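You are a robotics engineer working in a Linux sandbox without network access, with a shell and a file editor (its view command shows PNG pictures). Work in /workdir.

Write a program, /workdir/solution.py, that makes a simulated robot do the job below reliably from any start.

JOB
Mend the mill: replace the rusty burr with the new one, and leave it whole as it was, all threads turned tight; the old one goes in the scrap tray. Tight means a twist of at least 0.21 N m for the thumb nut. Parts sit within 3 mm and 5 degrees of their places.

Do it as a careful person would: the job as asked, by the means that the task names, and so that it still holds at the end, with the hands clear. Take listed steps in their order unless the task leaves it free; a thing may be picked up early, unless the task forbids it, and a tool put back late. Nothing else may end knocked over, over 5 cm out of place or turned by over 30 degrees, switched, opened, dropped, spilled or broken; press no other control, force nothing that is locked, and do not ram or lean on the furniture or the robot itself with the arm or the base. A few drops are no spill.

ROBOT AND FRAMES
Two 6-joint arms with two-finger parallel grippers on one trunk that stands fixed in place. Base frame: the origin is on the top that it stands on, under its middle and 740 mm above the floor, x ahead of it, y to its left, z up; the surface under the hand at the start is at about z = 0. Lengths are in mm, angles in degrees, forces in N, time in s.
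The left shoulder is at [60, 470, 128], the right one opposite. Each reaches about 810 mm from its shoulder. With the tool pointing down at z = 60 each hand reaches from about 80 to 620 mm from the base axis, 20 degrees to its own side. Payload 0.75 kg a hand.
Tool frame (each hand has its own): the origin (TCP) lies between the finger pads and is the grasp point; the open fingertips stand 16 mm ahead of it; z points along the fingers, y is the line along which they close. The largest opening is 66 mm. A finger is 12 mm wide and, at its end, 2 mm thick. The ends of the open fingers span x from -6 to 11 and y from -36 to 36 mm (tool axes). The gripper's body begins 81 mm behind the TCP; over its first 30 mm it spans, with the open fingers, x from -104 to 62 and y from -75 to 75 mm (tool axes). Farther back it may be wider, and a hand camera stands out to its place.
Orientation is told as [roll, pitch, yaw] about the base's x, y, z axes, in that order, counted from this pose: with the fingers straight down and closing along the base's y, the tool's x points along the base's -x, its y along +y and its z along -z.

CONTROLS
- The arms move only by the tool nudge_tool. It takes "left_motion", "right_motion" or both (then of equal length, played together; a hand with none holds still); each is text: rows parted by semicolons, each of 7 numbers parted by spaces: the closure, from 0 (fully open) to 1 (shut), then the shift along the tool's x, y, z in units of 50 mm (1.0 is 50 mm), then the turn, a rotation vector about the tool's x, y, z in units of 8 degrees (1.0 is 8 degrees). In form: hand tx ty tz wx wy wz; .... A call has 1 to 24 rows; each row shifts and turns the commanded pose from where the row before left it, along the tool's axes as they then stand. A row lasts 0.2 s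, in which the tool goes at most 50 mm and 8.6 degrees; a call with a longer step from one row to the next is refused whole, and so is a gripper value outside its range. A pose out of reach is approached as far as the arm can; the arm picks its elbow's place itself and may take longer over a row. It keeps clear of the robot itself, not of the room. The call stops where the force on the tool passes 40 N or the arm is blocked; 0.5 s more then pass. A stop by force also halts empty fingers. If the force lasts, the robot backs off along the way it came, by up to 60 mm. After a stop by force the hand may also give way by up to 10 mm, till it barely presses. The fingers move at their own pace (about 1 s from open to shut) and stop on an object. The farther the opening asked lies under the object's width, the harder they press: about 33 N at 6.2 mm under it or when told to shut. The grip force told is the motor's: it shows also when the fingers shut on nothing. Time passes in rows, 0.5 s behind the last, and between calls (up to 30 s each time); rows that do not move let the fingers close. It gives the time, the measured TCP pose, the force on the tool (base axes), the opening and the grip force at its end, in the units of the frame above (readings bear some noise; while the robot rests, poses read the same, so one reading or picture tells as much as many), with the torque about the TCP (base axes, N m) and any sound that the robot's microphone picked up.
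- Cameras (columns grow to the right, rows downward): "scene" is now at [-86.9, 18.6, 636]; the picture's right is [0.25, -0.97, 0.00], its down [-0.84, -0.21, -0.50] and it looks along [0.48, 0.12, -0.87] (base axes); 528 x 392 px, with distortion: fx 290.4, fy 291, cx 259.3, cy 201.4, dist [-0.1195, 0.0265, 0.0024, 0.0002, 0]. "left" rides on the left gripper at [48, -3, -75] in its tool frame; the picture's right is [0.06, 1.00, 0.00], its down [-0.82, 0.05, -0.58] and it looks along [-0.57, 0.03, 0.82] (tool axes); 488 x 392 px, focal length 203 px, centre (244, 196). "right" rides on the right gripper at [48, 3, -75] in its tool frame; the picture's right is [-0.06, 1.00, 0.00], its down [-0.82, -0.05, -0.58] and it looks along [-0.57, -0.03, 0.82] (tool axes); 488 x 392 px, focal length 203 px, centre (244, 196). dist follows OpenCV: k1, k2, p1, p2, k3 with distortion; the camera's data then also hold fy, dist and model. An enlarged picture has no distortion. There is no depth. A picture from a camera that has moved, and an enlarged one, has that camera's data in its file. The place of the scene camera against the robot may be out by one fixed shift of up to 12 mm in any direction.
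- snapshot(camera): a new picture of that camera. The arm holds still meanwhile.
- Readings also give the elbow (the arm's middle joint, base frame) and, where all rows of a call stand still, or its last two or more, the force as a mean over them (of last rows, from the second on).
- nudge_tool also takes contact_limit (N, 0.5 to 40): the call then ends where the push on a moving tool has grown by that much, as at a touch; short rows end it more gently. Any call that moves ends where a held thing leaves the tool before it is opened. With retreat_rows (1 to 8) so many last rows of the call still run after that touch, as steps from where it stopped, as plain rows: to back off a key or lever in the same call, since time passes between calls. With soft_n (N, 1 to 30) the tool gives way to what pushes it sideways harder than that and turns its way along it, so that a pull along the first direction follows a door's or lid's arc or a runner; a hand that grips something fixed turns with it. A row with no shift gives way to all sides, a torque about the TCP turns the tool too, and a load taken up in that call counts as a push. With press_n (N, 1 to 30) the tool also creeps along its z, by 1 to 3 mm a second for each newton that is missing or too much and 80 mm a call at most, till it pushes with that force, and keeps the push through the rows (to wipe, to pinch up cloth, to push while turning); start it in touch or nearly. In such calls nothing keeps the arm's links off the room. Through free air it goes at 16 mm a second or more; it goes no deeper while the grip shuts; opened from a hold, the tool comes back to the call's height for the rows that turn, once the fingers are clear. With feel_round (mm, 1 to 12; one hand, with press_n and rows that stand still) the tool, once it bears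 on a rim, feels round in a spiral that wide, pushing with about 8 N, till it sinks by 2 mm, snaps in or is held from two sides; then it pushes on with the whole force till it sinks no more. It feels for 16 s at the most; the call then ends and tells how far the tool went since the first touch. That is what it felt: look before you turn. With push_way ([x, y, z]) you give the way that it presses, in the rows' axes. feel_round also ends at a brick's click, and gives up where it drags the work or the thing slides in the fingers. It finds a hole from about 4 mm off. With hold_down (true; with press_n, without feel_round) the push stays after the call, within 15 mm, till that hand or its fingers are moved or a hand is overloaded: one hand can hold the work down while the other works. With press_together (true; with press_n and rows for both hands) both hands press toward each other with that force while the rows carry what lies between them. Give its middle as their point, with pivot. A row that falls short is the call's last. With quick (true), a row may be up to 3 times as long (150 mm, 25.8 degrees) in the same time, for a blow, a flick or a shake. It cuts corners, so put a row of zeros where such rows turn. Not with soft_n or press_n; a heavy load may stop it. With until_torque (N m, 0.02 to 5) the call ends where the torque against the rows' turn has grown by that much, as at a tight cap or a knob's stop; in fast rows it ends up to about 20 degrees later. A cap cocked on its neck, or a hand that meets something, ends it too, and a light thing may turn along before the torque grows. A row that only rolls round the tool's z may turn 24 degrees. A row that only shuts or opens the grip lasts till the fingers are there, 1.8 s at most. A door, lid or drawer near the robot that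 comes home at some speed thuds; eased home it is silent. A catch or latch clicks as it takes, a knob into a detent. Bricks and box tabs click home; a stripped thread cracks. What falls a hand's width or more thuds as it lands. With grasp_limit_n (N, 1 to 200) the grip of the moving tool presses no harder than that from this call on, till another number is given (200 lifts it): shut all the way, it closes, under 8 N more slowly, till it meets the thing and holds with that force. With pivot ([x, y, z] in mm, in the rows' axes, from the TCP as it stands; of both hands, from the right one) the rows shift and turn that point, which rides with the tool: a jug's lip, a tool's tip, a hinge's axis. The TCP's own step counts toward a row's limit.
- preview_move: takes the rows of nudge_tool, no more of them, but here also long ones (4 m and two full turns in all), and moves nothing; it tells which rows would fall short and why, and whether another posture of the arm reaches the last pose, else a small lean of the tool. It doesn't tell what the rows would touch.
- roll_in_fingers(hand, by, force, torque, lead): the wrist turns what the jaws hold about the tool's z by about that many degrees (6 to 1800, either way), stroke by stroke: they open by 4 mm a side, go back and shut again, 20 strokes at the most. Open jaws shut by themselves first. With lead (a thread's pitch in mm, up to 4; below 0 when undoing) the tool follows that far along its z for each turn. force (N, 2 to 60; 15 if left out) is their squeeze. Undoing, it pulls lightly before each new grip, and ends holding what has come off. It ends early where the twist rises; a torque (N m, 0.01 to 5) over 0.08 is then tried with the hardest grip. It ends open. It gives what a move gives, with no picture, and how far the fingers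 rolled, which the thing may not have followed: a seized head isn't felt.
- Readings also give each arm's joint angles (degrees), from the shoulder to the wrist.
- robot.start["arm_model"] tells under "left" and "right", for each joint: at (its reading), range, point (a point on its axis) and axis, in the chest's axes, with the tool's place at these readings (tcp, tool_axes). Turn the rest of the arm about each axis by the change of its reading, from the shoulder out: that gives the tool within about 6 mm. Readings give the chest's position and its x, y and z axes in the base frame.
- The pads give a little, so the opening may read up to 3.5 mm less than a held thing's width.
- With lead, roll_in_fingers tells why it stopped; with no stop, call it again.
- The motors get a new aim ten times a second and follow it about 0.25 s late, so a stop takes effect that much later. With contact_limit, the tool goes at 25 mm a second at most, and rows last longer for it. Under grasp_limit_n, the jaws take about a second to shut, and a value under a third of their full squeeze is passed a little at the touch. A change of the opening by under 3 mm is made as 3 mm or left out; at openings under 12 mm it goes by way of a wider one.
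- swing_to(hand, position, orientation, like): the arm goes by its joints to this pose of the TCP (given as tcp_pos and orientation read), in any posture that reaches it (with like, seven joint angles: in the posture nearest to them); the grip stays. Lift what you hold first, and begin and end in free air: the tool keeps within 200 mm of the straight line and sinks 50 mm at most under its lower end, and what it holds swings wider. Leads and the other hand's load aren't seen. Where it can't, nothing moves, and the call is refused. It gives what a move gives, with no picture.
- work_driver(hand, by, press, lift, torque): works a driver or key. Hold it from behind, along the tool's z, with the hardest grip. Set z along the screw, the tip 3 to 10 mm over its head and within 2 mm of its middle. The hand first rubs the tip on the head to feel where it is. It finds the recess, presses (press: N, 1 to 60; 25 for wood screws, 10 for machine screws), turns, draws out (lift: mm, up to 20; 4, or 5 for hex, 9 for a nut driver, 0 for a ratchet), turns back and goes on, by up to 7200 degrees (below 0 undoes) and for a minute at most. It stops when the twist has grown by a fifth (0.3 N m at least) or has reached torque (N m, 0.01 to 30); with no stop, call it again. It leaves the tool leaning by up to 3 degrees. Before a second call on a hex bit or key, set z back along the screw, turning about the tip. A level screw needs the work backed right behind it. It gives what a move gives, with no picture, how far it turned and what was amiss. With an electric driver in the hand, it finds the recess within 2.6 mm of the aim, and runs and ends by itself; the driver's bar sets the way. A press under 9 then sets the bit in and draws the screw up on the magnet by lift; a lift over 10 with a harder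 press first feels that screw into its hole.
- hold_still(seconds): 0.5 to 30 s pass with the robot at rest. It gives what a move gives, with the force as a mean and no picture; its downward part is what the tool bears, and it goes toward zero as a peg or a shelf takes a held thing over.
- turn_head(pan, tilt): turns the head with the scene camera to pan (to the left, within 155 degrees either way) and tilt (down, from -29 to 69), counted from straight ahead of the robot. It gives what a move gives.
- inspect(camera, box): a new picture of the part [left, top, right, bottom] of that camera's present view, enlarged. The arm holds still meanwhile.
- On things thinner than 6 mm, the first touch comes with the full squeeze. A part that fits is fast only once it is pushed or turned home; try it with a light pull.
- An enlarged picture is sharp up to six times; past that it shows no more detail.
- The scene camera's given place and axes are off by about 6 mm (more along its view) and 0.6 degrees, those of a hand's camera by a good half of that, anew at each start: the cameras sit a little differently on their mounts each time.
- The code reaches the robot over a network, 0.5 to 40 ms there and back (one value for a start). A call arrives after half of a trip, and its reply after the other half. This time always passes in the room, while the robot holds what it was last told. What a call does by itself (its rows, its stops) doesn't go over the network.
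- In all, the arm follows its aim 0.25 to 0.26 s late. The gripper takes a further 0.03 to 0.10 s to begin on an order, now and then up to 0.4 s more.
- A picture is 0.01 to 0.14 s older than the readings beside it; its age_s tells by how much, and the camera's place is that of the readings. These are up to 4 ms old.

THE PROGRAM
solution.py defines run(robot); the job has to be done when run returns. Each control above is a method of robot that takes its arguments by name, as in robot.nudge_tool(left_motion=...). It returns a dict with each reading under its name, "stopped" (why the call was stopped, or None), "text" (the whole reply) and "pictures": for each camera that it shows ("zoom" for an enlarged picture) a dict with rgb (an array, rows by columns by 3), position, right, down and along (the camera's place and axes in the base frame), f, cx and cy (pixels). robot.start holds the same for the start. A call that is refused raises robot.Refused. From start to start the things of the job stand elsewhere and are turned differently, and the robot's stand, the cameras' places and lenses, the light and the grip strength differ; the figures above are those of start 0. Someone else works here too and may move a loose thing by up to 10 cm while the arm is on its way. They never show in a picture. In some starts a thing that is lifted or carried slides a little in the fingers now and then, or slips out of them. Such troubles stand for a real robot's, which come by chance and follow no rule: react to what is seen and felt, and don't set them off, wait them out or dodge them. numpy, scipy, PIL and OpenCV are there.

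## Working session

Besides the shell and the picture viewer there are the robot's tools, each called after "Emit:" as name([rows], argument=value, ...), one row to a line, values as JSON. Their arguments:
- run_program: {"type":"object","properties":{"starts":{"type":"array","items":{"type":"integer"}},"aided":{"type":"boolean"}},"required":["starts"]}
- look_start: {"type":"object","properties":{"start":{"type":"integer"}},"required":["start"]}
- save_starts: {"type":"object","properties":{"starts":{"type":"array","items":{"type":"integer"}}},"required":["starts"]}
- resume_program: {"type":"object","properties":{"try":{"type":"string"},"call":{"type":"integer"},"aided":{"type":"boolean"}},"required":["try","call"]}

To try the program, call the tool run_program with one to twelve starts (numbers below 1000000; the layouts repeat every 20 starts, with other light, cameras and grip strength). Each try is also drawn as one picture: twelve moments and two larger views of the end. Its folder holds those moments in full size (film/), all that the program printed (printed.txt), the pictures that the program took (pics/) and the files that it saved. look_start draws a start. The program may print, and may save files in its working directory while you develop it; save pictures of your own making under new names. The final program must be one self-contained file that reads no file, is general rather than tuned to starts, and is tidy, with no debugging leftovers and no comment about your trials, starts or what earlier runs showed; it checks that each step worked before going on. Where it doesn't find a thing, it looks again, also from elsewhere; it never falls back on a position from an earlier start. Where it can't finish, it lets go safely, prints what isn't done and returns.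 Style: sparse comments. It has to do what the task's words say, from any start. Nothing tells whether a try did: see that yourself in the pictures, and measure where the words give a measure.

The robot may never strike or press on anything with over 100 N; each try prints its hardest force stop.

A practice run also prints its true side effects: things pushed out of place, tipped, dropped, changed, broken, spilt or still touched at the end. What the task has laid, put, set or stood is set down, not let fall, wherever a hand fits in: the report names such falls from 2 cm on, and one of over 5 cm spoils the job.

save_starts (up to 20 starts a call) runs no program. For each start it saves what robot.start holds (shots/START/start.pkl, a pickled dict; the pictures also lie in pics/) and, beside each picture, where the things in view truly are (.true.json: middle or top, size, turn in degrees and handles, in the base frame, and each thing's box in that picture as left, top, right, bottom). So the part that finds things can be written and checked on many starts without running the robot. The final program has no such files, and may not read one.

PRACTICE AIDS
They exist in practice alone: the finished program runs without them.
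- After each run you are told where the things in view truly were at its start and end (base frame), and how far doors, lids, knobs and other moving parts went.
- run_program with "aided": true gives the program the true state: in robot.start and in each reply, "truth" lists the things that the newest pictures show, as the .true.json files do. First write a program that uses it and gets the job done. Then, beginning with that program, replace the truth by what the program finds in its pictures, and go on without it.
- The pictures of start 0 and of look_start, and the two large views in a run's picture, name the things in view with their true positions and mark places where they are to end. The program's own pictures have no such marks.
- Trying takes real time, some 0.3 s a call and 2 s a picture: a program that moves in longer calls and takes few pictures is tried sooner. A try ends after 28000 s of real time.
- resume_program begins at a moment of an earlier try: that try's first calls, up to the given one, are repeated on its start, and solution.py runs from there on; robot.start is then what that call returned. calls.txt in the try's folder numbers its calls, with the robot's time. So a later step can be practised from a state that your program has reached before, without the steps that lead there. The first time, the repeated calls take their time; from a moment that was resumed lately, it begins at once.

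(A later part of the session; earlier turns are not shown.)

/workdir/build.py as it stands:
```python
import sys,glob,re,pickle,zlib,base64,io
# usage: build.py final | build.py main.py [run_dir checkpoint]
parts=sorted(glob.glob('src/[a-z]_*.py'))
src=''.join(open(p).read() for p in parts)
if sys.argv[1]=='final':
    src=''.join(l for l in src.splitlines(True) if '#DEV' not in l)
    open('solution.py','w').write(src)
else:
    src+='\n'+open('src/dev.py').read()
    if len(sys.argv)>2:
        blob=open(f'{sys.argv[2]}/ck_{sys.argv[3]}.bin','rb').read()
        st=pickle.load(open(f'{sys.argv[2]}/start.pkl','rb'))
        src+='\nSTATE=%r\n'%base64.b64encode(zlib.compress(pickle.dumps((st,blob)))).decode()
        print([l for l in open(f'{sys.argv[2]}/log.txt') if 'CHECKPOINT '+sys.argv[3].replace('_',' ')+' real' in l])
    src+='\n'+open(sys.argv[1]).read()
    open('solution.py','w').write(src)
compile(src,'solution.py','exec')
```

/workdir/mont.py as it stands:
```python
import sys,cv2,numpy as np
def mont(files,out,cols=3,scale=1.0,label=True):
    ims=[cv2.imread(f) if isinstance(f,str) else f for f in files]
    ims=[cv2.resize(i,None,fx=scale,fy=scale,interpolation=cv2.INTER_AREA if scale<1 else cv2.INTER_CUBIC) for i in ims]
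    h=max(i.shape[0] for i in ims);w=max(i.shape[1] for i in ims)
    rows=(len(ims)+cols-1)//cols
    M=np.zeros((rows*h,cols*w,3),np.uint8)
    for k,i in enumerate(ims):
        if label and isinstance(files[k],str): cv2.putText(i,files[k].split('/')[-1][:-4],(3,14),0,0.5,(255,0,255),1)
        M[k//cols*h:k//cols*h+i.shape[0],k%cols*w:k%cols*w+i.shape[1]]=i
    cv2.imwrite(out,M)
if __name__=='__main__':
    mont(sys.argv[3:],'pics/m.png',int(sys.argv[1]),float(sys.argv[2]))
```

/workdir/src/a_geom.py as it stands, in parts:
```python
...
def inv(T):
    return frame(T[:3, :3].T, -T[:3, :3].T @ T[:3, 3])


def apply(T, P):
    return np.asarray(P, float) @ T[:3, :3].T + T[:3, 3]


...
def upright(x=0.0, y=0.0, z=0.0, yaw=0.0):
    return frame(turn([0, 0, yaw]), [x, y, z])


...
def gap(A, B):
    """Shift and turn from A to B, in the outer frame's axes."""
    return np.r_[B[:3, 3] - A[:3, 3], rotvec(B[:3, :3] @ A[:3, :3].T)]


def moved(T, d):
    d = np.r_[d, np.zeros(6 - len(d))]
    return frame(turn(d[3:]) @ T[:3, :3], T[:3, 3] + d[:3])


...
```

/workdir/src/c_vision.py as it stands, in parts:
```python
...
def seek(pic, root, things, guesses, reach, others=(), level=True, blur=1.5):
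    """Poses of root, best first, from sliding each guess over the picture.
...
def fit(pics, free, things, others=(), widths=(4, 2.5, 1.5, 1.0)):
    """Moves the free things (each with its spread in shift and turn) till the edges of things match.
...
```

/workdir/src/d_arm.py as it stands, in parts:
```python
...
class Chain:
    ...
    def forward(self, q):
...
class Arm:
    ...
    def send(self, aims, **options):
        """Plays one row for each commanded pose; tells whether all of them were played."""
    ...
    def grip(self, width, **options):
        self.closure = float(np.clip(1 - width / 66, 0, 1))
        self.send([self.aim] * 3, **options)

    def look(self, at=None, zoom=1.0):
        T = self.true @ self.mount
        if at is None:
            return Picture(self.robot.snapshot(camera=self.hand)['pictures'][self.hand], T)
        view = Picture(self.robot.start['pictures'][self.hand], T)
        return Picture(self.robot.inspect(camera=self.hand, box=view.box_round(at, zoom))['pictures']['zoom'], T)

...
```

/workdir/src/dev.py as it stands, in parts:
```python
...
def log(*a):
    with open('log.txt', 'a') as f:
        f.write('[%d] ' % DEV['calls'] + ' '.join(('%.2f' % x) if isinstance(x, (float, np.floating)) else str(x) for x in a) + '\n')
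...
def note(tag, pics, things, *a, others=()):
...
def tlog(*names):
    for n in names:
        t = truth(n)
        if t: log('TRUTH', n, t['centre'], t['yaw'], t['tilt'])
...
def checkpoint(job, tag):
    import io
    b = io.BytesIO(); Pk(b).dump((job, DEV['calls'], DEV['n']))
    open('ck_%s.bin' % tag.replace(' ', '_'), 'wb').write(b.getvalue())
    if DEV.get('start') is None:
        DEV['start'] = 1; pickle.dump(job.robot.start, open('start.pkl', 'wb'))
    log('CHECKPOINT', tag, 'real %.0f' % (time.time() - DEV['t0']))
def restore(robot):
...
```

```bash
cd /workdir; cat src/d_arm.py; cat src/dev.py; cat exp/d1.py
```

```text
# ---------------------------------------------------------------- arms

class Chain:
    """Kinematics of one arm, from the model that the robot gives."""

    def __init__(self, start, hand):
        model = start['arm_model'][hand]
        chest = frame(np.array(start['chest axes'], float).T, start['chest position'])
        self.used = [i for i, axis in enumerate(model['axis']) if np.any(axis)]
        self.at, self.range, point, axis = (np.array(model[k], float)[self.used]
                                            for k in ('at', 'range', 'point', 'axis'))
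        self.point, self.axis = apply(chest, point), unit(axis) @ chest[:3, :3].T
        axes = Rotation.from_matrix(np.array(model['tool_axes'], float).T).as_matrix()
        self.home = chest @ frame(axes, model['tcp'])

    def forward(self, q):
        T, joints = np.eye(4), []
        for R, axis, point in zip(turn(self.axis * (q - self.at)[:, None]), self.axis, self.point):
            joints.append((T[:3, :3] @ axis, apply(T, point)))
            T = T @ frame(R, point - R @ point)
        T = T @ self.home
        axis, point = np.array(joints).transpose(1, 0, 2)
        return T, np.c_[np.radians(np.cross(axis, T[:3, 3] - point)), axis].T

    def inverse(self, goal, q):
        weight = np.array([1, 1, 1, 4, 4, 4.0])
        for _ in range(40):
            T, J = self.forward(q)
            miss, J = gap(T, goal) * weight, J * weight[:, None]
            if np.abs(miss).max() < 0.01:
                return q
            step = np.linalg.solve(J.T @ J + 0.02 * np.eye(6), J.T @ miss)
            q = q + step * min(1, 20 / np.abs(step).max())
        return None


class Arm:
    """One arm. Poses given to it are true poses; it allows for its joints' offsets and its sag."""

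    def __init__(self, robot, hand):
        self.robot, self.hand, self.state = robot, hand, robot.start
        self.chain = Chain(robot.start, hand)
        self.shoulder = self.chain.point[1]
        self.offsets, self.base, self.closure = np.zeros(6), np.eye(4), 0.0
        self.mount = inv(self.read()) @ Picture(robot.start['pictures'][hand]).T
        self.fingers = Thing('fingers', finger_bulk(66), np.eye(4), self)
        self.views = []
        self.update(robot.start)
        self.rest()

    def read(self):
        R = Rotation.from_euler('xyz', self.state[self.hand + '_orientation'], degrees=True).as_matrix()
        return frame(R @ DOWN, self.state[self.hand + '_tcp_pos'])

    def update(self, reply):
        self.state = {k: v for k, v in reply.items() if k != 'pictures'}
        q = np.array(reply[self.hand + '_joint angles'], float)[self.chain.used]
        exact = self.chain.inverse(self.read(), q)
        self.q = q if exact is None else exact
        self.width = reply[self.hand + '_gripper_width']
        self.force = np.array(reply[self.hand + '_contact_force'])
        self.torque = np.array(reply[self.hand + '_ft_torque'])
        self.fingers.shape = finger_bulk(self.width)
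        self.true = self.base @ self.chain.forward(self.q + self.offsets)[0]
        show(self)  #DEV

    def pose(self):
        return self.true

    def rest(self):
        """After a call that chose its own end: the command now stands where the arm is."""
        self.aim, self.trim, self.goal = self.read(), np.zeros(6), self.true

    def joints_for(self, T):
        """Joint readings at which the tool is truly at T, or None."""
        T = inv(self.base) @ T
        wrist = apply(T, [0, 0, -200]) - self.shoulder
        q = self.chain.at.copy()
        q[0] = bearing(wrist) * self.chain.axis[0, 2]
        q[1:] = [0, 90, 0, 80, 0]
        about = self.chain.forward(q)
        twist = wrap(bearing(T[:3, 1]) - bearing(about[0][:3, 1]))
        q[5] = twist * np.sign(about[1][5, 5])
        q = self.chain.inverse(T, q)
        return None if q is None else q - self.offsets

    def reaches(self, *poses, margin=5):
        for T in poses:
            q = self.joints_for(T)
            if q is None or q[2] < 22 + margin or q[4] < 8 or \
                    (q < self.chain.range[:, 0] + margin).any() or (q > self.chain.range[:, 1] - margin).any():
                return False
        return True

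    def reading_for(self, T):
        q = self.joints_for(T)
        if q is None:
            raise Trouble('a pose is out of reach')
        return self.chain.forward(q)[0]

    def send(self, aims, **options):
        """Plays one row for each commanded pose; tells whether all of them were played."""
        for first in range(0, len(aims), 24):
            rows = []
            for T in aims[first:first + 24]:
                step = inv(self.aim) @ T
                rows.append([self.closure, *step[:3, 3] / 50, *rotvec(step[:3, :3]) / 8])
                self.aim = T
            text = '; '.join(' '.join('%.5f' % v for v in row) for row in rows)
            self.update(self.robot.nudge_tool(**{self.hand + '_motion': text}, **options))
            if self.state['stopped']:
                self.rest()
                return False
        return True

    def move(self, *poses, step=30.0, **options):
        """Goes through the poses on straight lines, by at most step a row."""
        aims, last = [], self.aim
        for T in poses:
            aim = moved(self.reading_for(T), self.trim)
            d = gap(last, aim)
            n = int(np.ceil(max(norm(d[:3]) / step, norm(d[3:]) / min(8, 1 + step / 3), 0.5)))
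            aims += [moved(last, d * (k + 1) / n) for k in range(n)]
            last = aim
        self.goal = poses[-1]
        return self.send(aims, **options)

    def settle(self, T=None, tolerance=(0.8, 1.5, 0.7), tries=6):
        """Trims the command till the tool rests within the tolerance (sideways, height, angle) of T."""
        if T is not None:
            self.move(T, step=8)
        for _ in range(tries):
            miss = gap(self.true, self.goal)
            if all(np.array([norm(miss[:2]), abs(miss[2]), norm(miss[3:])]) < tolerance):
                return True
            self.trim = np.clip(self.trim + 0.8 * miss, -np.repeat([20, 4], 3), np.repeat([20, 4], 3))
            self.move(self.goal, step=8)
        return False

    def wait(self, seconds=0.5):
        self.update(self.robot.hold_still(seconds=seconds))

    def grip(self, width, **options):
        self.closure = float(np.clip(1 - width / 66, 0, 1))
        self.send([self.aim] * 3, **options)

    def look(self, at=None, zoom=1.0):
        T = self.true @ self.mount
        if at is None:
            return Picture(self.robot.snapshot(camera=self.hand)['pictures'][self.hand], T)
        view = Picture(self.robot.start['pictures'][self.hand], T)
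        return Picture(self.robot.inspect(camera=self.hand, box=view.box_round(at, zoom))['pictures']['zoom'], T)

    def find_mount(self):
        """Measures where the camera sits from the dark fingers against the light table."""
        pic = self.look(apply(self.true, [0, 0, 0]), 2)
        grey = pic.img.max(2, keepdims=True)
        dark = np.percentile(grey, 15)
        pic.img = np.repeat(np.clip(grey, dark + 35, dark + 150), 3, 2)
        tips, along = Thing('fingertips', finger_edges(self.width), self.true), pic.T[:3, 2]
        best = (0.0, self.true)
        for depth in range(-12, 13, 3):
            tips.T = moved(self.true, depth * along)
            shift, _ = pic.best_shift(pic.outline([tips]), 35)
            tips.T = moved(tips.T, pic.T[:3, :2] @ shift * 98 / pic.f)
            score = fit([pic], {tips: [4, 4, 4, 0.3, 0.3, 0.3]}, [tips], widths=(5, 3, 2, 1.2))[0][tips]
            best = max(best, (score, tips.T), key=lambda b: b[0])
        tips.T = best[1]
        note('mount', [pic], [tips], best[0], (inv(best[1]) @ pic.T)[:3, 3])  #DEV
        if best[0] > 0.8:
            self.mount = inv(best[1]) @ pic.T
        return best[0] > 0.8

    def learn(self, seen, information, anchor, height):
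        """Adds a view of the anchor, seen at another pose than its own, and fits the joints' offsets anew."""
        known = np.linalg.inv(np.linalg.inv(information) + np.diag([0.5, 0.5, 0.5, 0.15, 0.15, 0.2]) ** 2)
        self.views.append((self.q, inv(self.true) @ seen, np.linalg.cholesky(known).T))
        pivot = upright(z=height)

        def base(v):
            return upright(*anchor[:2, 3] + v[6:8], v[8]) @ upright(yaw=v[9]) @ upright(*-anchor[:2, 3])

        def misses(v):
            out = [v / [1.2, 0.6, 0.8, 2.5, 2, 3, 12, 12, 1.0, 2]]
            for q, relative, weight in self.views:
                T = base(v) @ self.chain.forward(q + v[:6])[0] @ relative
                out.append(weight @ gap(np.eye(4), inv(anchor @ pivot) @ T @ pivot))
            return np.concatenate(out)

        v = least_squares(misses, np.zeros(10), loss='soft_l1', f_scale=3).x
        goal = self.reading_for(self.goal)
        self.offsets, self.base = v[:6], base(v)
        self.update(self.state)
        self.goal = moved(self.true, gap(self.read(), goal))
        log('learn', self.hand, v, misses(v)[10:].round(1))  #DEV
import pickle, base64, time, zlib
np.set_printoptions(precision=2, suppress=True, linewidth=220)
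DEV = dict(n=0, calls=0, truth=None, save=True, t0=time.time())
def log(*a):
    with open('log.txt', 'a') as f:
        f.write('[%d] ' % DEV['calls'] + ' '.join(('%.2f' % x) if isinstance(x, (float, np.floating)) else str(x) for x in a) + '\n')
def show(arm):
    r, h = arm.state, arm.hand
    log('   .', h[0], r['time_s'], arm.true[:3, 3], np.array(r[h + '_orientation']), 'F', arm.force, 'T', arm.torque, 'w', arm.width, r[h + '_gripper_force'], r['stopped'] or '', *[l for l in r['text'].split('\n') if not l.startswith(('left', 'right', 'chest', 'head', 'time'))])
def overlay(pic, things, others=()):
    im = pic.rgb[:, :, ::-1].copy()
    if things:
        for row in pic.outline(things, others):
            u, v = np.round(row[4:6]).astype(int)
            im[v:v + 2, u:u + 2] = [(255, 0, 255), (0, 255, 0), (255, 255, 0), (0, 0, 255), (255, 0, 0), (0, 128, 255), (255, 255, 255), (128, 0, 255)][int(row[0]) % 8]
    return im
def note(tag, pics, things, *a, others=()):
    DEV['n'] += 1
    log('NOTE', DEV['n'], tag, *a)
    if not DEV['save']: return
    for k, pic in enumerate(pics):
        cv2.imwrite('n%03d_%d_%s.jpg' % (DEV['n'], k, tag.replace(' ', '_')), overlay(pic, things, others))
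    rec = dict(tag=tag, pics=[dict(jpg=cv2.imencode('.jpg', p.rgb, [1, 96])[1], f=p.f, c=p.c, T=p.T) for p in pics], things=[(t.name, t.pose()) for t in things], others=[(t.name, t.pose()) for t in others],
               width=[t.on.width for t in others if t.name == 'fingers'], truth=DEV['truth'])
    pickle.dump(rec, open('n%03d.pkl' % DEV['n'], 'wb'))
def truth(name):
    for t in DEV['truth'] or []:
        if t['name'] == name: return t
def tlog(*names):
    for n in names:
        t = truth(n)
        if t: log('TRUTH', n, t['centre'], t['yaw'], t['tilt'])
class Spy:
    def __init__(s, robot, start=None):
        s.robot, s.start, s.Refused = robot, start or robot.start, robot.Refused
        DEV['truth'] = robot.start.get('truth')
    def __getattr__(s, name):
        def call(**kw):
            r = getattr(s.robot, name)(**kw)
            DEV['calls'] += 1
            if r.get('truth'): DEV['truth'] = r['truth']
            return r
        return call
class Pk(pickle.Pickler):
    def persistent_id(s, o):
        if isinstance(o, Spy): return 'robot'
        if isinstance(o, type) and o.__name__ in globals() and globals()[o.__name__] is o: return 'cls ' + o.__name__
        if isinstance(o, Shape):
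            for k, v in globals().items():
                if v is o: return 'cls ' + k
def checkpoint(job, tag):
    import io
    b = io.BytesIO(); Pk(b).dump((job, DEV['calls'], DEV['n']))
    open('ck_%s.bin' % tag.replace(' ', '_'), 'wb').write(b.getvalue())
    if DEV.get('start') is None:
        DEV['start'] = 1; pickle.dump(job.robot.start, open('start.pkl', 'wb'))
    log('CHECKPOINT', tag, 'real %.0f' % (time.time() - DEV['t0']))
def restore(robot):
    import io
    start, blob = pickle.loads(zlib.decompress(base64.b64decode(STATE)))
    spy = Spy(robot, start)
    class U(pickle.Unpickler):
        def persistent_load(s, pid): return spy if pid == 'robot' else globals()[pid[4:]]
    job, DEV['calls'], DEV['n'] = U(io.BytesIO(blob)).load()
    return job
class J: pass
def see(j,arm,zoom=1.8,reach=0,extra={},at=None):
    things=[j.mill]+[t for t in j.parts if t.on is not None]+[j.shaft]
    ot=[arm.fingers]
    pics=[arm.look()]
    if reach:
        j.mill.T=seek(pics[0],j.mill,things,[j.mill.T@upright(yaw=y) for y in (-8,-4,0,4,8)],reach,ot,level=False)[0][1]
    fit(pics,{j.mill:[8,8,8,3,3,3]},things,ot)
    pics.append(arm.look(apply(j.mill.T,[0,0,150]) if at is None else at,zoom))
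    sc,H=fit(pics,{j.mill:[8,8,8,3,3,3],**extra},things,ot,(2.5,1.5,1,1))
    note('see',pics,things,{t.name:round(s,2) for t,s in sc.items()},gap(j.anchor,j.mill.T),others=ot)
    return H
def run(robot):
    j=J(); j.robot=robot=Spy(robot); t=truth('coffee mill')
    j.anchor=upright(*t['centre'][:2],0,t['yaw']); j.mill=Thing('mill',MILL,j.anchor); j.shaft=Thing('shaft',SHAFT,np.eye(4),j.mill)
    j.parts=[Thing(n,s,upright(z=z),j.mill) for n,s,z in (('ring',RING,93),('hopper',HOPPER,119),('crank',CRANK,178),('nut',NUT,188))]
    j.arm=a=Arm(robot,'left'); m=j.anchor[:3,3]; u=unit((m-a.shoulder)*[1,1,0]); j.az=az=bearing(u)
    a.move(hand_at([300,470,250],0)); a.find_mount()
    for k,(back,z,pitch) in enumerate([(130,300,0),(170,180,25),(30,260,0)]):
        if k==2: a.move(hand_at(m-u*150+[0,0,270],az,0))
        a.move(hand_at(m-u*back+[0,0,z],az,pitch)); a.wait()
        j.mill.T=j.anchor; H=see(j,a,reach=40 if k==0 else 15); a.learn(j.mill.T,H,j.anchor,MILL.mid); j.mill.T=j.anchor
    a.settle(j.mill.T@hand_at([0,0,232],az-t['yaw'])); a.grip(44); see(j,a)
    checkpoint(j,'above')
    a.settle(j.mill.T@hand_at([0,0,208],az-t['yaw']),(0.4,0.8,0.5),10); see(j,a,3,at=apply(j.mill.T,[0,0,200]))
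    checkpoint(j,'atnut')
    a.grip(0); a.wait(); see(j,a,3,at=apply(j.mill.T,[0,0,200])); tlog('thumb nut','coffee mill','mill crank')
    for k in range(2):
        r=robot.roll_in_fingers(hand='left',by=-360,force=30,lead=-1.0); a.update(r); a.rest()
        see(j,a,3,at=apply(j.mill.T,[0,0,200]),extra={j.parts[3]:[.3,.3,3,1,1,0]}); tlog('thumb nut','coffee mill','mill crank'); log(j.parts[3].T[:3,3])
    checkpoint(j,'rolled')
```

View /workdir/start0/pics/000_scene.png

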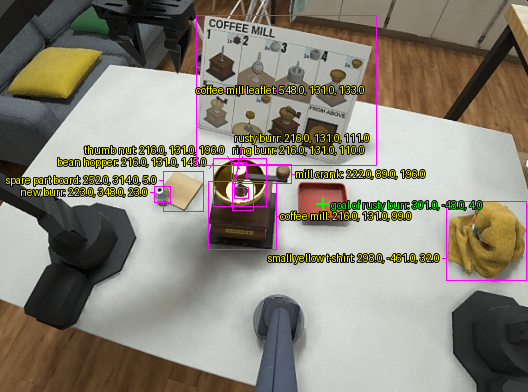

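```bash
cd /workdir; ls runs/009_start0; cut -c1-330 runs/009_start0/log.txt | tail -50; cat shots/0/pics/000_scene.true.json | python3 -c "
import json,sys
d=json.load(sys.stdin)
for t in (d if isinstance(d,list) else d.get('things',d)): print(t)
"
```

```text
calls.txt
ck_above.bin
ck_atnut.bin
ck_rolled.bin
film
film.png
log.txt
n001.pkl
n001_0_mount.jpg
n002.pkl
n002_0_see.jpg
n002_1_see.jpg
n003.pkl
n003_0_see.jpg
n003_1_see.jpg
n004.pkl
n004_0_see.jpg
n004_1_see.jpg
n005.pkl
n005_0_see.jpg
n005_1_see.jpg
n006.pkl
n006_0_see.jpg
n006_1_see.jpg
n007.pkl
n007_0_see.jpg
n007_1_see.jpg
n008.pkl
n008_0_see.jpg
n008_1_see.jpg
n009.pkl
n009_0_see.jpg
n009_1_see.jpg
pics
printed.txt
solution.py
start.pkl
[6]    . l 5.40 [157.65 239.01 297.74] [  0.4   0.  -65.1] F [-2.5  4.3 -5.6] T [-0.2  -0.02 -0.01] w 66.00 0.10 
[6] learn left [  1.11   0.09   0.27  -2.65  -3.26  -3.52 -11.87  -5.11  -0.22  -0.72] [-0.   0.   0.1 -0.3  0.2  0. ]
[7]    . l 7.30 [144.41 286.71 181.86] [ -4.1 -21.9 -58.9] F [ 1.3 -2.1  3. ] T [ 0.18  0.05 -0.01] w 66.00 0.10 
[8]    . l 8.30 [144.29 287.01 180.89] [ -4.1 -22.  -58.8] F [ 1.2 -3.1  3.8] T [ 0.23  0.03 -0.07] w 66.00 0.00 
[10] NOTE 3 see {'mill': 0.84, 'ring': 0.48, 'hopper': 0.81, 'crank': 0.37, 'nut': 0.66, 'shaft': 0.64} [-1.07  0.94 -2.67  0.37  0.43  0.09]
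[10]    . l 8.30 [143.86 287.51 182.43] [ -4.1 -22.  -58.8] F [ 1.2 -3.1  3.8] T [ 0.23  0.03 -0.07] w 66.00 0.00 
[10] learn left [  0.84   0.43  -0.17  -2.54  -3.4   -4.41 -12.38  -2.35  -0.64  -0.16] [ 1.   0.1  1.3 -0.3 -0.9 -0.2 -1.1 -0.1 -0.8 -0.2  1.4  0.4]
[11]    . l 10.00 [151.01 267.89 267.13] [ -2.    2.7 -60.3] F [-1.3  2.9 -3.7] T [-0.13 -0.15  0.03] w 66.00 0.00 
[12]    . l 11.60 [200.21 158.04 260.48] [ -2.    3.4 -60.2] F [-3.1  4.8 -4.4] T [ 0.   -0.05  0.05] w 66.00 0.10 
[13]    . l 12.60 [200.41 157.53 260.8 ] [ -2.    3.3 -60.2] F [-3.9  6.2 -3.5] T [ 0.   -0.06 -0.01] w 66.00 0.10 
[15] NOTE 4 see {'mill': 0.8, 'ring': 0.36, 'hopper': 0.73, 'crank': 0.45, 'nut': 0.85, 'shaft': 0.52} [-0.65 -0.9   0.42 -0.07  0.11  0.13]
[15]    . l 12.60 [200.73 157.87 260.51] [ -2.    3.3 -60.2] F [-3.9  6.2 -3.5] T [ 0.   -0.06 -0.01] w 66.00 0.10 
[15] learn left [  0.79   0.52  -0.22  -2.56  -3.43  -4.61 -12.54  -1.73  -0.62  -0.07] [ 0.5  0.3  1.1 -0.1 -0.7 -0.4 -1.7 -0.  -0.7  0.4  1.6  0.2  0.8 -0.4  0.2 -0.6 -0.2  0.3]
[16]    . l 14.80 [213.97 133.31 231.09] [ -2.    3.6 -60.2] F [-3.7  6.1 -1.7] T [ 0.2   0.1  -0.02] w 66.00 0.20 
[17]    . l 15.50 [215.46 131.12 231.91] [ -2.2   3.3 -60.2] F [-3.4  6.5 -4.3] T [ 0.1  -0.06  0.  ] w 66.00 0.00 
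[18]    . l 17.00 [215.64 129.91 232.1 ] [ -2.3   3.2 -60.2] F [-3.3  6.3 -4.1] T [-0.12 -0.1   0.06] w 43.90 0.10 
[20] NOTE 5 see {'mill': 0.58, 'ring': 0.34, 'hopper': 0.78, 'crank': 0.44, 'nut': 0.71, 'shaft': 0.33} [-0.22 -1.36 -0.19 -0.31  0.01 -1.64]
[20] CHECKPOINT above real 19
[21]    . l 18.50 [216.6  128.75 209.69] [ -2.4   2.7 -61.2] F [ 1.3 -3.4  3.8] T [0.25 0.07 0.02] w 43.90 0.10 
[22]    . l 19.30 [215.91 129.58 206.13] [ -2.5   2.9 -61.6] F [ 3.2 -5.   2. ] T [0.25 0.06 0.03] w 43.90 0.10 
[23]    . l 20.00 [216.33 130.01 205.9 ] [ -2.6   3.  -61.6] F [ 0.8 -5.   1.5] T [-0.01 -0.08  0.  ] w 43.90 0.10 
[24]    . l 20.70 [216.14 130.51 205.88] [ -2.6   3.1 -61.6] F [ 2.2 -4.8  0.2] T [-0.2  -0.19  0.03] w 43.90 0.00 
[25]    . l 21.40 [216.26 131.04 205.82] [ -2.7   3.3 -61.5] F [ 1.4 -3.9 -1.5] T [-0.17 -0.17  0.02] w 43.90 0.00 
[26]    . l 22.20 [215.66 131.64 206.09] [ -2.7   3.5 -61.5] F [ 0.3  0.1 -3.8] T [-0.17 -0.17  0.02] w 43.90 0.00 
[27]    . l 22.90 [215.78 131.74 208.08] [ -2.8   3.  -61.5] F [ 1.9 -2.1 -0.2] T [ 0.22  0.08 -0.01] w 43.90 0.10 
[28]    . l 23.60 [215.78 131.64 208.28] [ -2.8   3.  -61.5] F [ 0.9 -1.6 -1.4] T [0.19 0.11 0.  ] w 43.90 0.00 
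[29]    . l 24.30 [216.08 131.03 209.62] [ -2.8   2.8 -61.5] F [-0.6  1.9 -3.8] T [-0.03  0.02  0.01] w 43.90 0.10 
[30]    . l 25.10 [216.36 130.11 209.68] [ -2.8   2.5 -61.5] F [-0.6  0.5 -0.6] T [ 0.26  0.14 -0.01] w 43.90 0.00 
[31]    . l 25.90 [215.81 129.16 209.75] [ -2.6   2.3 -61.2] F [ 0.2 -0.4 -0.9] T [-0.05  0.02 -0.01] w 43.90 0.00 
[33] NOTE 6 see {'mill': 0.8, 'ring': 0.38, 'hopper': 0.73, 'crank': 0.49, 'nut': 0.72, 'shaft': 0.59} [-0.18 -0.98 -0.16 -0.14  0.04  0.28]
[33] CHECKPOINT atnut real 28
[34]    . l 27.60 [216.31 129.43 209.9 ] [ -2.3   2.3 -61.1] F [-0.2  1.4 -0.4] T [-0.18  0.03 -0.01] w 26.90 33.30 
[35]    . l 28.60 [216.31 129.43 209.9 ] [ -2.3   2.3 -61.1] F [-0.4  1.4 -0.3] T [-0.17  0.01  0.  ] w 26.90 33.50 
[37] NOTE 7 see {'mill': 0.54, 'ring': 0.36, 'hopper': 0.75, 'crank': 0.58, 'nut': 0.74, 'shaft': 0.71} [ 0.08 -1.01 -0.06 -0.16 -0.06 -2.35]
[37] TRUTH thumb nut [216.0, 131.0, 196.0] -82.00 0
[37] TRUTH coffee mill [216.0, 131.0, 99.0] -82.00 0
[37] TRUTH mill crank [222.0, 89.0, 196.0] -82.00 0
[38]    . l 95.20 [215.21 132.8  204.19] [  3.3  -2.5 109.7] F [ 1.4 -2.   0.3] T [-0.03 -0.09  0.  ] w 66.00 0.00  fingers rolled: -331.0 strokes: 4
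[40] NOTE 8 see {'mill': 0.65, 'ring': 0.28, 'hopper': 0.72, 'crank': 0.34, 'nut': 0.7, 'shaft': 0.0} [ 0.97  0.33 -0.13  0.37 -0.34 -0.77]
[40] TRUTH thumb nut [216.0, 131.0, 197.0] -112.00 0
[40] TRUTH coffee mill [216.0, 131.0, 99.0] -82.00 0
[40] TRUTH mill crank [222.0, 89.0, 193.0] -82.00 4
[40] [ -0.06   0.32 189.24]
[41]    . l 189.60 [215.91 130.24 205.88] [ 3.9  1.  44.6] F [ 0.5 -0.1  0.6] T [-0.01  0.05 -0.03] w 66.00 0.00  fingers rolled: -360.0 strokes: 7
[43] NOTE 9 see {'mill': 0.4, 'ring': 0.46, 'hopper': 0.8, 'crank': 0.27, 'nut': 0.79, 'shaft': 0.42} [ 1.78  0.23 -0.25  0.37 -0.62 -2.85]
[43] TRUTH thumb nut [216.0, 131.0, 198.0] -113.00 0
[43] TRUTH coffee mill [216.0, 131.0, 99.0] -82.00 0
[43] TRUTH mill crank [222.0, 88.0, 193.0] -82.00 4
[43] [ -0.15   0.21 190.68]
[43] CHECKPOINT rolled real 258
{'name': 'coffee mill', 'centre': [216.0, 131.0, 99.0], 'size': [150.0, 150.0, 198.0], 'yaw': -82.0, 'tilt': 0, 'foot_top_z': [0.0, 198.0], 'box': [208, 181, 276, 249]}
{'name': 'new burr', 'centre': [223.0, 348.0, 23.0], 'size': [38.0, 36.0, 28.0], 'yaw': 4.0, 'tilt': 0, 'foot_top_z': [9.0, 37.0], 'box': [154, 186, 170, 202]}
{'name': 'ring burr', 'centre': [216.0, 131.0, 110.0], 'size': [54.0, 54.0, 34.0], 'yaw': -82.0, 'tilt': 0, 'foot_top_z': [93.0, 127.0], 'box': [232, 183, 253, 210]}
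{'name': 'bean hopper', 'centre': [216.0, 131.0, 145.0], 'size': [104.0, 104.0, 51.0], 'yaw': -82.0, 'tilt': 0, 'foot_top_z': [119.0, 170.0], 'box': [213, 158, 266, 206]}
{'name': 'mill crank', 'centre': [222.0, 89.0, 196.0], 'size': [105.0, 26.0, 36.0], 'yaw': -82.0, 'tilt': 0, 'foot_top_z': [178.0, 214.0], 'box': [233, 164, 291, 183]}
{'name': 'thumb nut', 'centre': [216.0, 131.0, 196.0], 'size': [28.0, 27.0, 16.0], 'yaw': -82.0, 'tilt': 0, 'foot_top_z': [188.0, 204.0], 'box': [231, 162, 246, 179]}
{'name': 'rusty burr', 'centre': [216.0, 131.0, 111.0], 'size': [38.0, 36.0, 28.0], 'yaw': -82.0, 'tilt': 0, 'foot_top_z': [97.0, 125.0], 'box': [234, 187, 248, 198]}
{'name': 'mill scrap', 'top': [301.0, -48.0, 4.0], 'size': [114.0, 94.0], 'yaw': -77.0}
{'name': 'small yellow t-shirt', 'centre': [298.0, -461.0, 32.0], 'corners': [[197.0, -410.0, 4.0], [345.0, -578.0, 8.0], [397.0, -505.0, 2.0], [227.0, -361.0, 3.0]], 'top_z': 111.0, 'own_corners': [[219.0, -465.0, 1.0], [291.0, -457.0, 1.0], [347.0, -559.0, 1.0], [243.0, -384.0, 1.0]], 'lies_open': 0.21, 'neck': [382.0, -484.0, 5.0], 'box': [446, 201, 526, 280]}
{'name': 'spare part board', 'centre': [252.0, 314.0, 5.0], 'size': [90.0, 90.0, 9.0], 'yaw': -102.0, 'tilt': 0, 'foot_top_z': [0.0, 9.0], 'box': [163, 171, 203, 211]}
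{'name': 'coffee mill leaflet', 'centre': [548.0, 131.0, 133.0], 'size': [420.0, 193.0, 265.0], 'yaw': -95.0, 'tilt': 0, 'foot_top_z': [0.0, 265.0], 'box': [196, 15, 376, 165]}
```

```bash
cd /workdir; python3 mont.py 3 1 runs/009_start0/n00{2,3,4}_0_see.jpg runs/009_start0/n00{2,3,4}_1_see.jpg runs/009_start0/n00{7,8,9}_1_see.jpg; cat runs/009_start0/calls.txt | cut -c1-200 | tail -12
```

```text
32 25.9 s snapshot
33 26.0 s inspect
34 27.6 s nudge_tool
35 28.6 s hold_still
36 28.7 s snapshot
37 28.7 s inspect
38 95.2 s roll_in_fingers
39 95.2 s snapshot
40 95.2 s inspect
41 189.6 s roll_in_fingers
42 189.7 s snapshot
43 189.8 s inspect
```

View /workdir/pics/m.png

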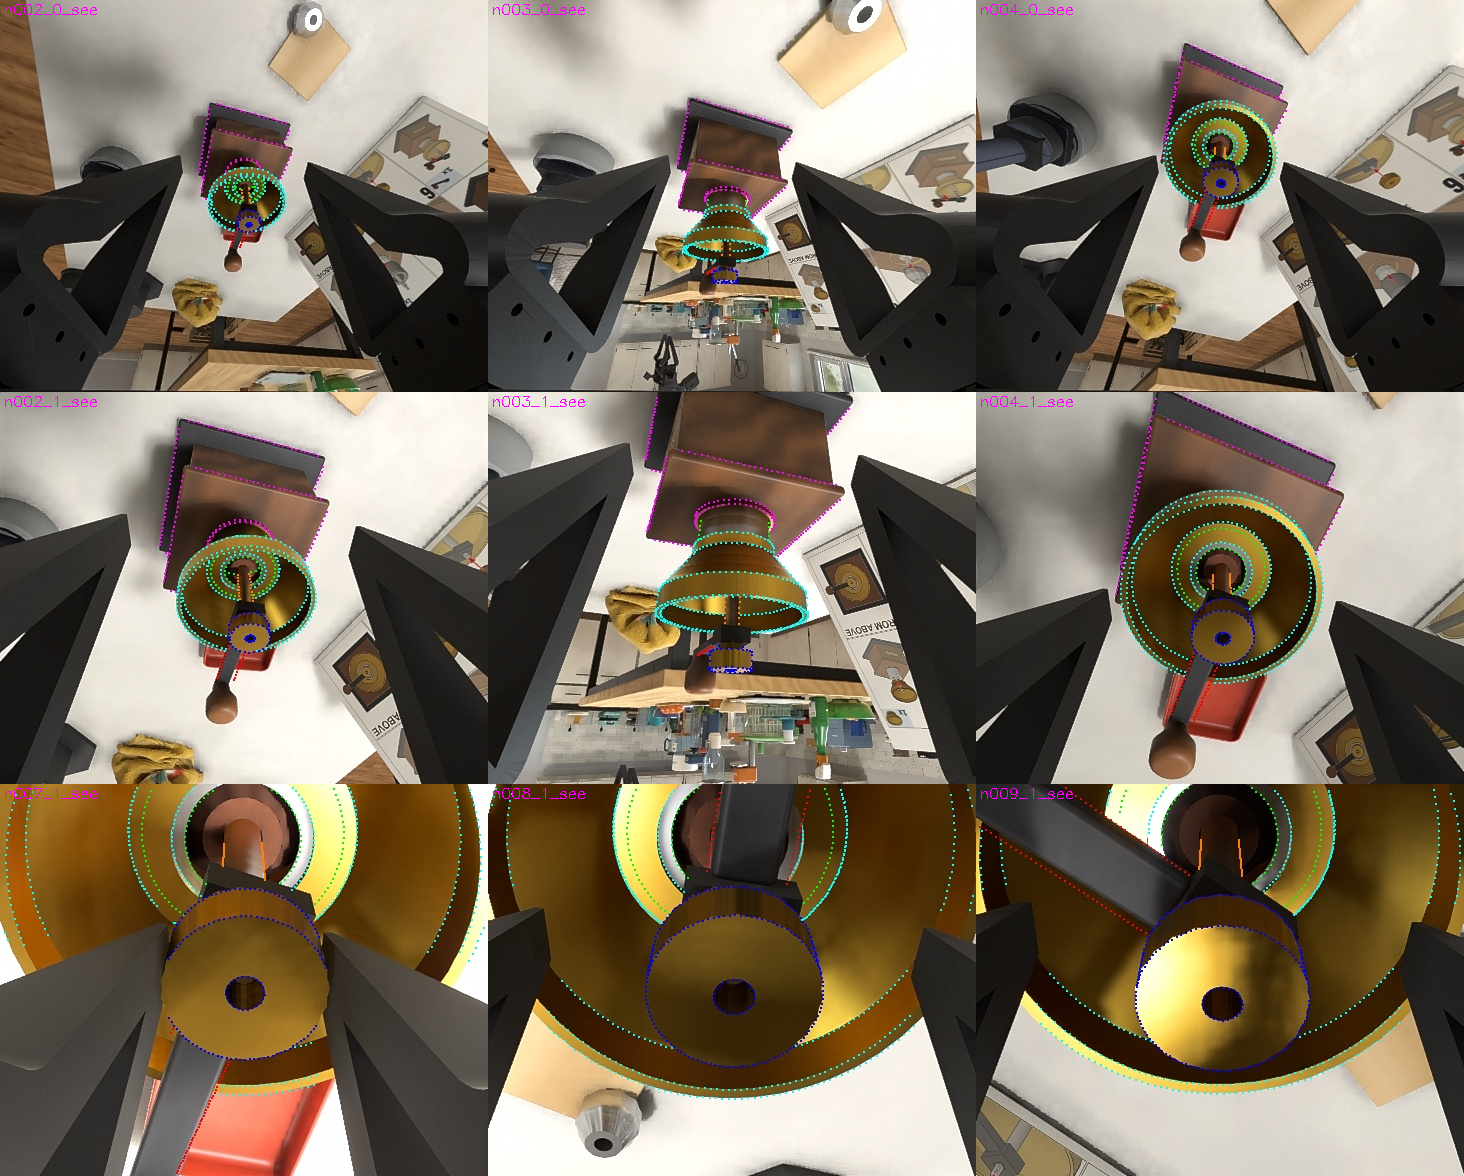

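```bash
cd /workdir; cat > exp/common.py <<'EOF'
class J: pass
def see(j,arm,zoom=1.8,reach=0,extra={},at=None,tag='see',wide=True):
    things=[j.mill]+[t for t in j.parts if t.on is not None]+[j.shaft]
    ot=[arm.fingers]
    pics=[]
    if wide:
        pics=[arm.look()]
        if reach:
            j.mill.T=seek(pics[0],j.mill,things,[j.mill.T@upright(yaw=y) for y in (-8,-4,0,4,8)],reach,ot,level=False)[0][1]
        fit(pics,{j.mill:[8,8,8,3,3,1]},things,ot)
    pics.append(arm.look(apply(j.mill.T,[0,0,150]) if at is None else at,zoom))
    sc,H=fit(pics,{j.mill:[8,8,8,3,3,1],**extra},things,ot,(2.5,1.5,1,1))
    note(tag,pics,things,{t.name:round(s,2) for t,s in sc.items()},gap(j.anchor,j.mill.T),others=ot)
    return H
def roll(a,by,rise=0,rate=24,**o):
    n=int(np.ceil(abs(by)/rate)); A=a.aim
    return a.send([A@upright(0,0,-rise*(k+1)/n,by*(k+1)/n) for k in range(n)],**o)
EOF
cat > exp/d2.py <<'EOF'
def run(robot):
    j=restore(robot); a=j.arm; robot=j.robot; nut=j.parts[3]
    log(a.q, a.chain.range, a.chain.axis)
    roll(a,160-a.q[5]*np.sign((a.chain.forward(a.q)[1][3:,5])@a.true[:3,2])); log(a.q)
    for k in range(10):
        a.grip(0)
        try: roll(a,-320,1.2)
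        except robot.Refused as e:
            log('refused',e); a.aim=a.aim@inv(upright(0,0,-1.2,-320)); roll(a,-320); a.send([moved(a.aim,[0,0,1.2])])
        log(a.q)
        nut.T=moved(nut.T,[0,0,1.1])
        see(j,a,3,at=apply(j.mill.T,[0,0,200]),extra={nut:[.3,.3,3,1,1,0]},wide=False); tlog('thumb nut','coffee mill','mill crank'); log('NUT',nut.T[:3,3])
        checkpoint(j,'s%d'%k)
        if nut.T[2,3]>197.5: break
        a.grip(37); roll(a,320)
EOF
sed -i "s#src+='\\\\n'+open(sys.argv\[1\]).read()#src+='\\\\n'+open('exp/common.py').read()+'\\\\n'+open(sys.argv[1]).read()#" build.py; grep -n common build.py; python3 build.py exp/d2.py runs/009_start0 atnut
```

```text
15:    src+='\n'+open('exp/common.py').read()+'\n'+open(sys.argv[1]).read()
['[33] CHECKPOINT atnut real 28\n']
```

Emit:
resume_program(try="009_start0", call=33, aided=true)

```text
start 0: the program ran to its end; ended at 99 s after 39 calls; force stops 0; side effects: mill nut is still touched; picture: runs/010_start0/film.png
truly, at the start (base frame, mm): coffee mill middle [216.0, 131.0, 99.0], turned -82.0 degrees; new burr middle [223.0, 348.0, 23.0], turned 4.0 degrees; ring burr middle [216.0, 131.0, 110.0], turned -82.0 degrees; bean hopper middle [216.0, 131.0, 145.0], turned -82.0 degrees; mill crank middle [222.0, 89.0, 196.0], turned -82.0 degrees; thumb nut middle [216.0, 131.0, 196.0], turned -82.0 degrees; rusty burr middle [216.0, 131.0, 111.0], turned -82.0 degrees; mill scrap top [301.0, -48.0, 4.0], turned -77.0 degrees; small yellow t-shirt middle [298.0, -461.0, 32.0], its own corners (two of the hem, then the upper outer ends) [[219.0, -465.0, 1.0], [291.0, -457.0, 1.0], [347.0, -559.0, 1.0], [243.0, -384.0, 1.0]], the middle of its top edge [382.0, -484.0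, 5.0], 21% lying open; spare part board middle [252.0, 314.0, 5.0], turned -102.0 degrees; coffee mill leaflet middle [548.0, 131.0, 133.0], turned -95.0 degrees
truly, at the end (base frame, mm): coffee mill middle [216.0, 131.0, 99.0], turned -82.0 degrees; new burr middle [223.0, 348.0, 23.0], turned 4.0 degrees; ring burr middle [216.0, 131.0, 110.0], turned -82.0 degrees; bean hopper middle [216.0, 131.0, 145.0], turned -82.0 degrees; mill crank middle [222.0, 88.0, 193.0], turned -82.0 degrees; thumb nut middle [216.0, 131.0, 205.0], turned -43.0 degrees; rusty burr middle [216.0, 131.0, 111.0], turned -82.0 degrees; mill scrap top [301.0, -48.0, 4.0], turned -77.0 degrees; spare part board middle [252.0, 314.0, 5.0], turned -102.0 degrees; small yellow t-shirt middle [298.0, -461.0, 32.0], its own corners (two of the hem, then the upper outer ends) [[219.0, -465.0, 1.0], [291.0, -457.0, 1.0], [347.0, -559.0, 1.0], [243.0, -384.0, 1.0]], the middle of its top edge [382.0, -484.0, 5.0], 21% lying open; scrap tray middle [301.0, -48.0, 12.0], turned -77.0 degrees; coffee mill leaflet middle [548.0, 131.0, 133.0], turned -95.0 degrees
```

```bash
cd /workdir; cut -c1-230 runs/010_start0/log.txt | tail -75
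```

```text
[40]    . l 39.00 [215.94 130.65 210.88] [  1.3  -3.1 137.5] F [-2.5  4.1 -0.4] T [-0.11 -0.01  0.01] w 25.80 33.70 
[41]    . l 42.50 [216.05 130.75 211.48] [ 3.  -1.5 96.7] F [-1.5  4.  -5.3] T [-0.1  -0.3  -0.01] w 25.80 32.80 
[41] [ 62.8    2.5   89.58   2.3   90.33 159.46]
[42] NOTE 8 see {'mill': 0.0, 'ring': 0.3, 'hopper': 0.7, 'crank': 0.27, 'nut': 0.71, 'shaft': 0.0} [ 0.5   1.26 -0.14  0.68 -0.06 -1.03]
[42] TRUTH thumb nut [216.0, 131.0, 198.0] -162.00 0
[42] TRUTH coffee mill [216.0, 131.0, 99.0] -82.00 0
[42] TRUTH mill crank [222.0, 88.0, 193.0] -82.00 5
[42] NUT [ -0.25  -0.01 190.36]
[42] CHECKPOINT s1 real 49
[43]    . l 43.90 [215.44 130.26 211.55] [ 3.2 -1.4 97.2] F [ 0.5  0.6 -0.2] T [0.19 0.03 0.  ] w 36.70 0.10 
[44]    . l 47.20 [215.95 130.17 211.95] [  1.6  -3.1 137.7] F [ 0.3  0.1 -2.1] T [-0.07 -0.02 -0.02] w 36.70 0.00 
[45]    . l 48.50 [215.94 130.45 212.17] [  1.4  -3.1 137.3] F [-1.4  2.6  0.4] T [-0.27 -0.01  0.02] w 26.20 32.40 
[46]    . l 51.80 [216.15 130.24 212.79] [ 3.  -1.4 96.6] F [ 1.7 -2.4 -0.6] T [ 0.31 -0.07 -0.02] w 25.80 33.10 
[46] [ 62.81   2.53  89.3    2.33  90.49 159.37]
[47] NOTE 9 see {'mill': 0.0, 'ring': 0.29, 'hopper': 0.7, 'crank': 0.26, 'nut': 0.74, 'shaft': 0.0} [ 0.74  1.31 -0.24  0.8  -0.09 -1.46]
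[47] TRUTH thumb nut [216.0, 131.0, 199.0] 160.00 0
[47] TRUTH coffee mill [216.0, 131.0, 99.0] -82.00 0
[47] TRUTH mill crank [222.0, 88.0, 193.0] -82.00 5
[47] NUT [ -0.41   0.05 191.28]
[47] CHECKPOINT s2 real 64
[48]    . l 53.30 [215.34 129.94 212.84] [ 3.2 -1.4 97. ] F [ 1.7 -3.  -0.2] T [ 0.16 -0.01 -0.06] w 37.10 0.10 
[49]    . l 56.60 [215.04 130.16 213.13] [  1.6  -3.2 137.6] F [-0.9  1.3 -0.8] T [0.13 0.07 0.  ] w 37.10 0.00 
[50]    . l 57.90 [215.96 130.57 213.14] [  1.5  -3.2 137.4] F [-1.   1.2  0.4] T [ 0.15  0.13 -0.02] w 26.50 32.80 
[51]    . l 61.20 [215.85 130.54 214.15] [ 3.1 -1.5 96.6] F [-0.7  1.6 -0.9] T [ 0.22 -0.07 -0.03] w 26.20 33.00 
[51] [ 62.8    2.53  89.04   2.39  90.88 159.38]
[52] NOTE 10 see {'mill': 0.0, 'ring': 0.28, 'hopper': 0.69, 'crank': 0.28, 'nut': 0.72, 'shaft': 0.0} [ 0.18  2.21 -0.26  1.03 -0.   -1.01]
[52] TRUTH thumb nut [216.0, 131.0, 200.0] 121.00 0
[52] TRUTH coffee mill [216.0, 131.0, 99.0] -82.00 0
[52] TRUTH mill crank [222.0, 88.0, 193.0] -82.00 5
[52] NUT [ -0.61  -0.   192.14]
[52] CHECKPOINT s3 real 78
[53]    . l 62.60 [215.35 130.05 214.32] [ 3.3 -1.4 96.9] F [-0.5  1.2 -1. ] T [ 0.09 -0.01 -0.03] w 37.10 0.10 
[54]    . l 66.00 [215.65 130.06 214.63] [  1.6  -3.2 137.8] F [ 0.6  0.6 -0.5] T [0.15 0.16 0.  ] w 37.10 0.10 
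[55]    . l 67.30 [216.26 130.44 214.87] [  1.4  -3.1 137.6] F [-3.3  5.7 -0.1] T [-0.27 -0.01  0.05] w 26.90 33.50 
[56]    . l 70.60 [215.84 130.21 215.36] [ 3.  -1.6 96.7] F [-1.9  2.9 -5.6] T [ 0.08 -0.11 -0.05] w 26.90 33.10 
[56] [ 62.89   2.61  88.71   2.27  91.18 159.58]
[57] NOTE 11 see {'mill': 0.0, 'ring': 0.25, 'hopper': 0.68, 'crank': 0.3, 'nut': 0.73, 'shaft': 0.0} [ 0.27  2.6  -0.45  1.25 -0.07 -0.53]
[57] TRUTH thumb nut [216.0, 131.0, 201.0] 81.00 0
[57] TRUTH coffee mill [216.0, 131.0, 99.0] -82.00 0
[57] TRUTH mill crank [222.0, 88.0, 193.0] -82.00 5
[57] NUT [ -0.75   0.1  193.12]
[57] CHECKPOINT s4 real 91
[58]    . l 72.00 [215.34 129.93 215.43] [ 3.2 -1.5 97. ] F [ 0.6 -3.2  0.4] T [ 0.14  0.   -0.02] w 36.70 0.10 
[59]    . l 75.30 [215.34 129.84 215.63] [  1.6  -3.2 137.9] F [ 0.   1.3 -1.2] T [0.09 0.09 0.02] w 36.70 0.10 
[60]    . l 76.70 [216.15 130.23 215.67] [  1.4  -3.1 137.6] F [0.  1.3 0.5] T [0.02 0.04 0.02] w 26.90 32.90 
[61]    . l 80.00 [215.95 130.02 216.35] [ 3.1 -1.5 96.7] F [-1.6  2.5 -6.1] T [ 0.15 -0.06 -0.06] w 26.90 33.00 
[61] [ 62.82   2.61  88.52   2.39  91.32 159.52]
[62] NOTE 12 see {'mill': 0.0, 'ring': 0.27, 'hopper': 0.7, 'crank': 0.29, 'nut': 0.74, 'shaft': 0.0} [ 0.17  2.73 -0.38  1.36 -0.   -0.84]
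[62] TRUTH thumb nut [216.0, 131.0, 202.0] 39.00 0
[62] TRUTH coffee mill [216.0, 131.0, 99.0] -82.00 0
[62] TRUTH mill crank [222.0, 88.0, 193.0] -82.00 5
[62] NUT [ -0.88   0.03 193.99]
[62] CHECKPOINT s5 real 104
[63]    . l 81.40 [215.45 129.63 216.42] [ 3.3 -1.4 97.1] F [-1.4  1.5 -2.3] T [0.1  0.01 0.  ] w 37.10 0.10 
[64]    . l 84.80 [215.75 130.14 216.83] [  1.5  -3.2 137.7] F [-1.6  3.7 -3.2] T [-0.25 -0.06  0.01] w 37.10 0.00 
[65]    . l 86.10 [216.07 130.35 217.03] [  1.6  -3.2 137.3] F [ 1.3 -1.4 -0.5] T [ 0.13 -0.06  0.03] w 26.90 32.80 
[66]    . l 89.40 [216.06 130.51 217.68] [ 3.  -1.5 96.8] F [-1.1  3.5 -0.6] T [-0.13 -0.16 -0.01] w 26.90 33.00 
[66] [ 62.82   2.5   88.4    2.3   91.5  159.62]
[67] NOTE 13 see {'mill': 0.0, 'ring': 0.25, 'hopper': 0.71, 'crank': 0.26, 'nut': 0.74, 'shaft': 0.0} [ 0.22  2.56 -0.32  1.25 -0.01 -0.78]
[67] TRUTH thumb nut [216.0, 131.0, 202.0] -2.00 1
[67] TRUTH coffee mill [216.0, 131.0, 99.0] -82.00 0
[67] TRUTH mill crank [222.0, 88.0, 193.0] -82.00 5
[67] NUT [ -0.83   0.16 194.79]
[67] CHECKPOINT s6 real 117
[68]    . l 90.80 [215.46 130.32 217.93] [ 3.2 -1.5 97.3] F [ 1.8 -2.3  0.5] T [ 0.24 -0.01 -0.04] w 37.10 0.10 
[69]    . l 94.10 [215.97 130.64 218.34] [  1.5  -3.2 137.9] F [-2.6  3.7 -3.3] T [-0.24 -0.01  0.02] w 37.10 0.10 
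[70]    . l 95.50 [216.38 130.74 218.36] [  1.5  -3.1 137.6] F [ 0.6 -2.3  1. ] T [0.19 0.16 0.01] w 26.50 32.80 
[71]    . l 98.80 [216.05 129.68 221.7 ] [ 3.  -1.3 96.9] F [-2.6  6.1 -3.9] T [-0.06 -0.09 -0.01] w 26.50 33.40 
[71] [ 62.83   2.5   87.63   2.38  92.08 159.76]
[72] NOTE 14 see {'mill': 0.0, 'ring': 0.23, 'hopper': 0.73, 'crank': 0.37, 'nut': 0.74, 'shaft': 0.0} [ 0.53  3.34 -0.2   1.71 -0.09 -2.41]
[72] TRUTH thumb nut [216.0, 131.0, 205.0] -43.00 1
[72] TRUTH coffee mill [216.0, 131.0, 99.0] -82.00 0
[72] TRUTH mill crank [222.0, 88.0, 193.0] -82.00 5
[72] NUT [ -0.92   0.28 197.79]
[72] CHECKPOINT s7 real 130
```

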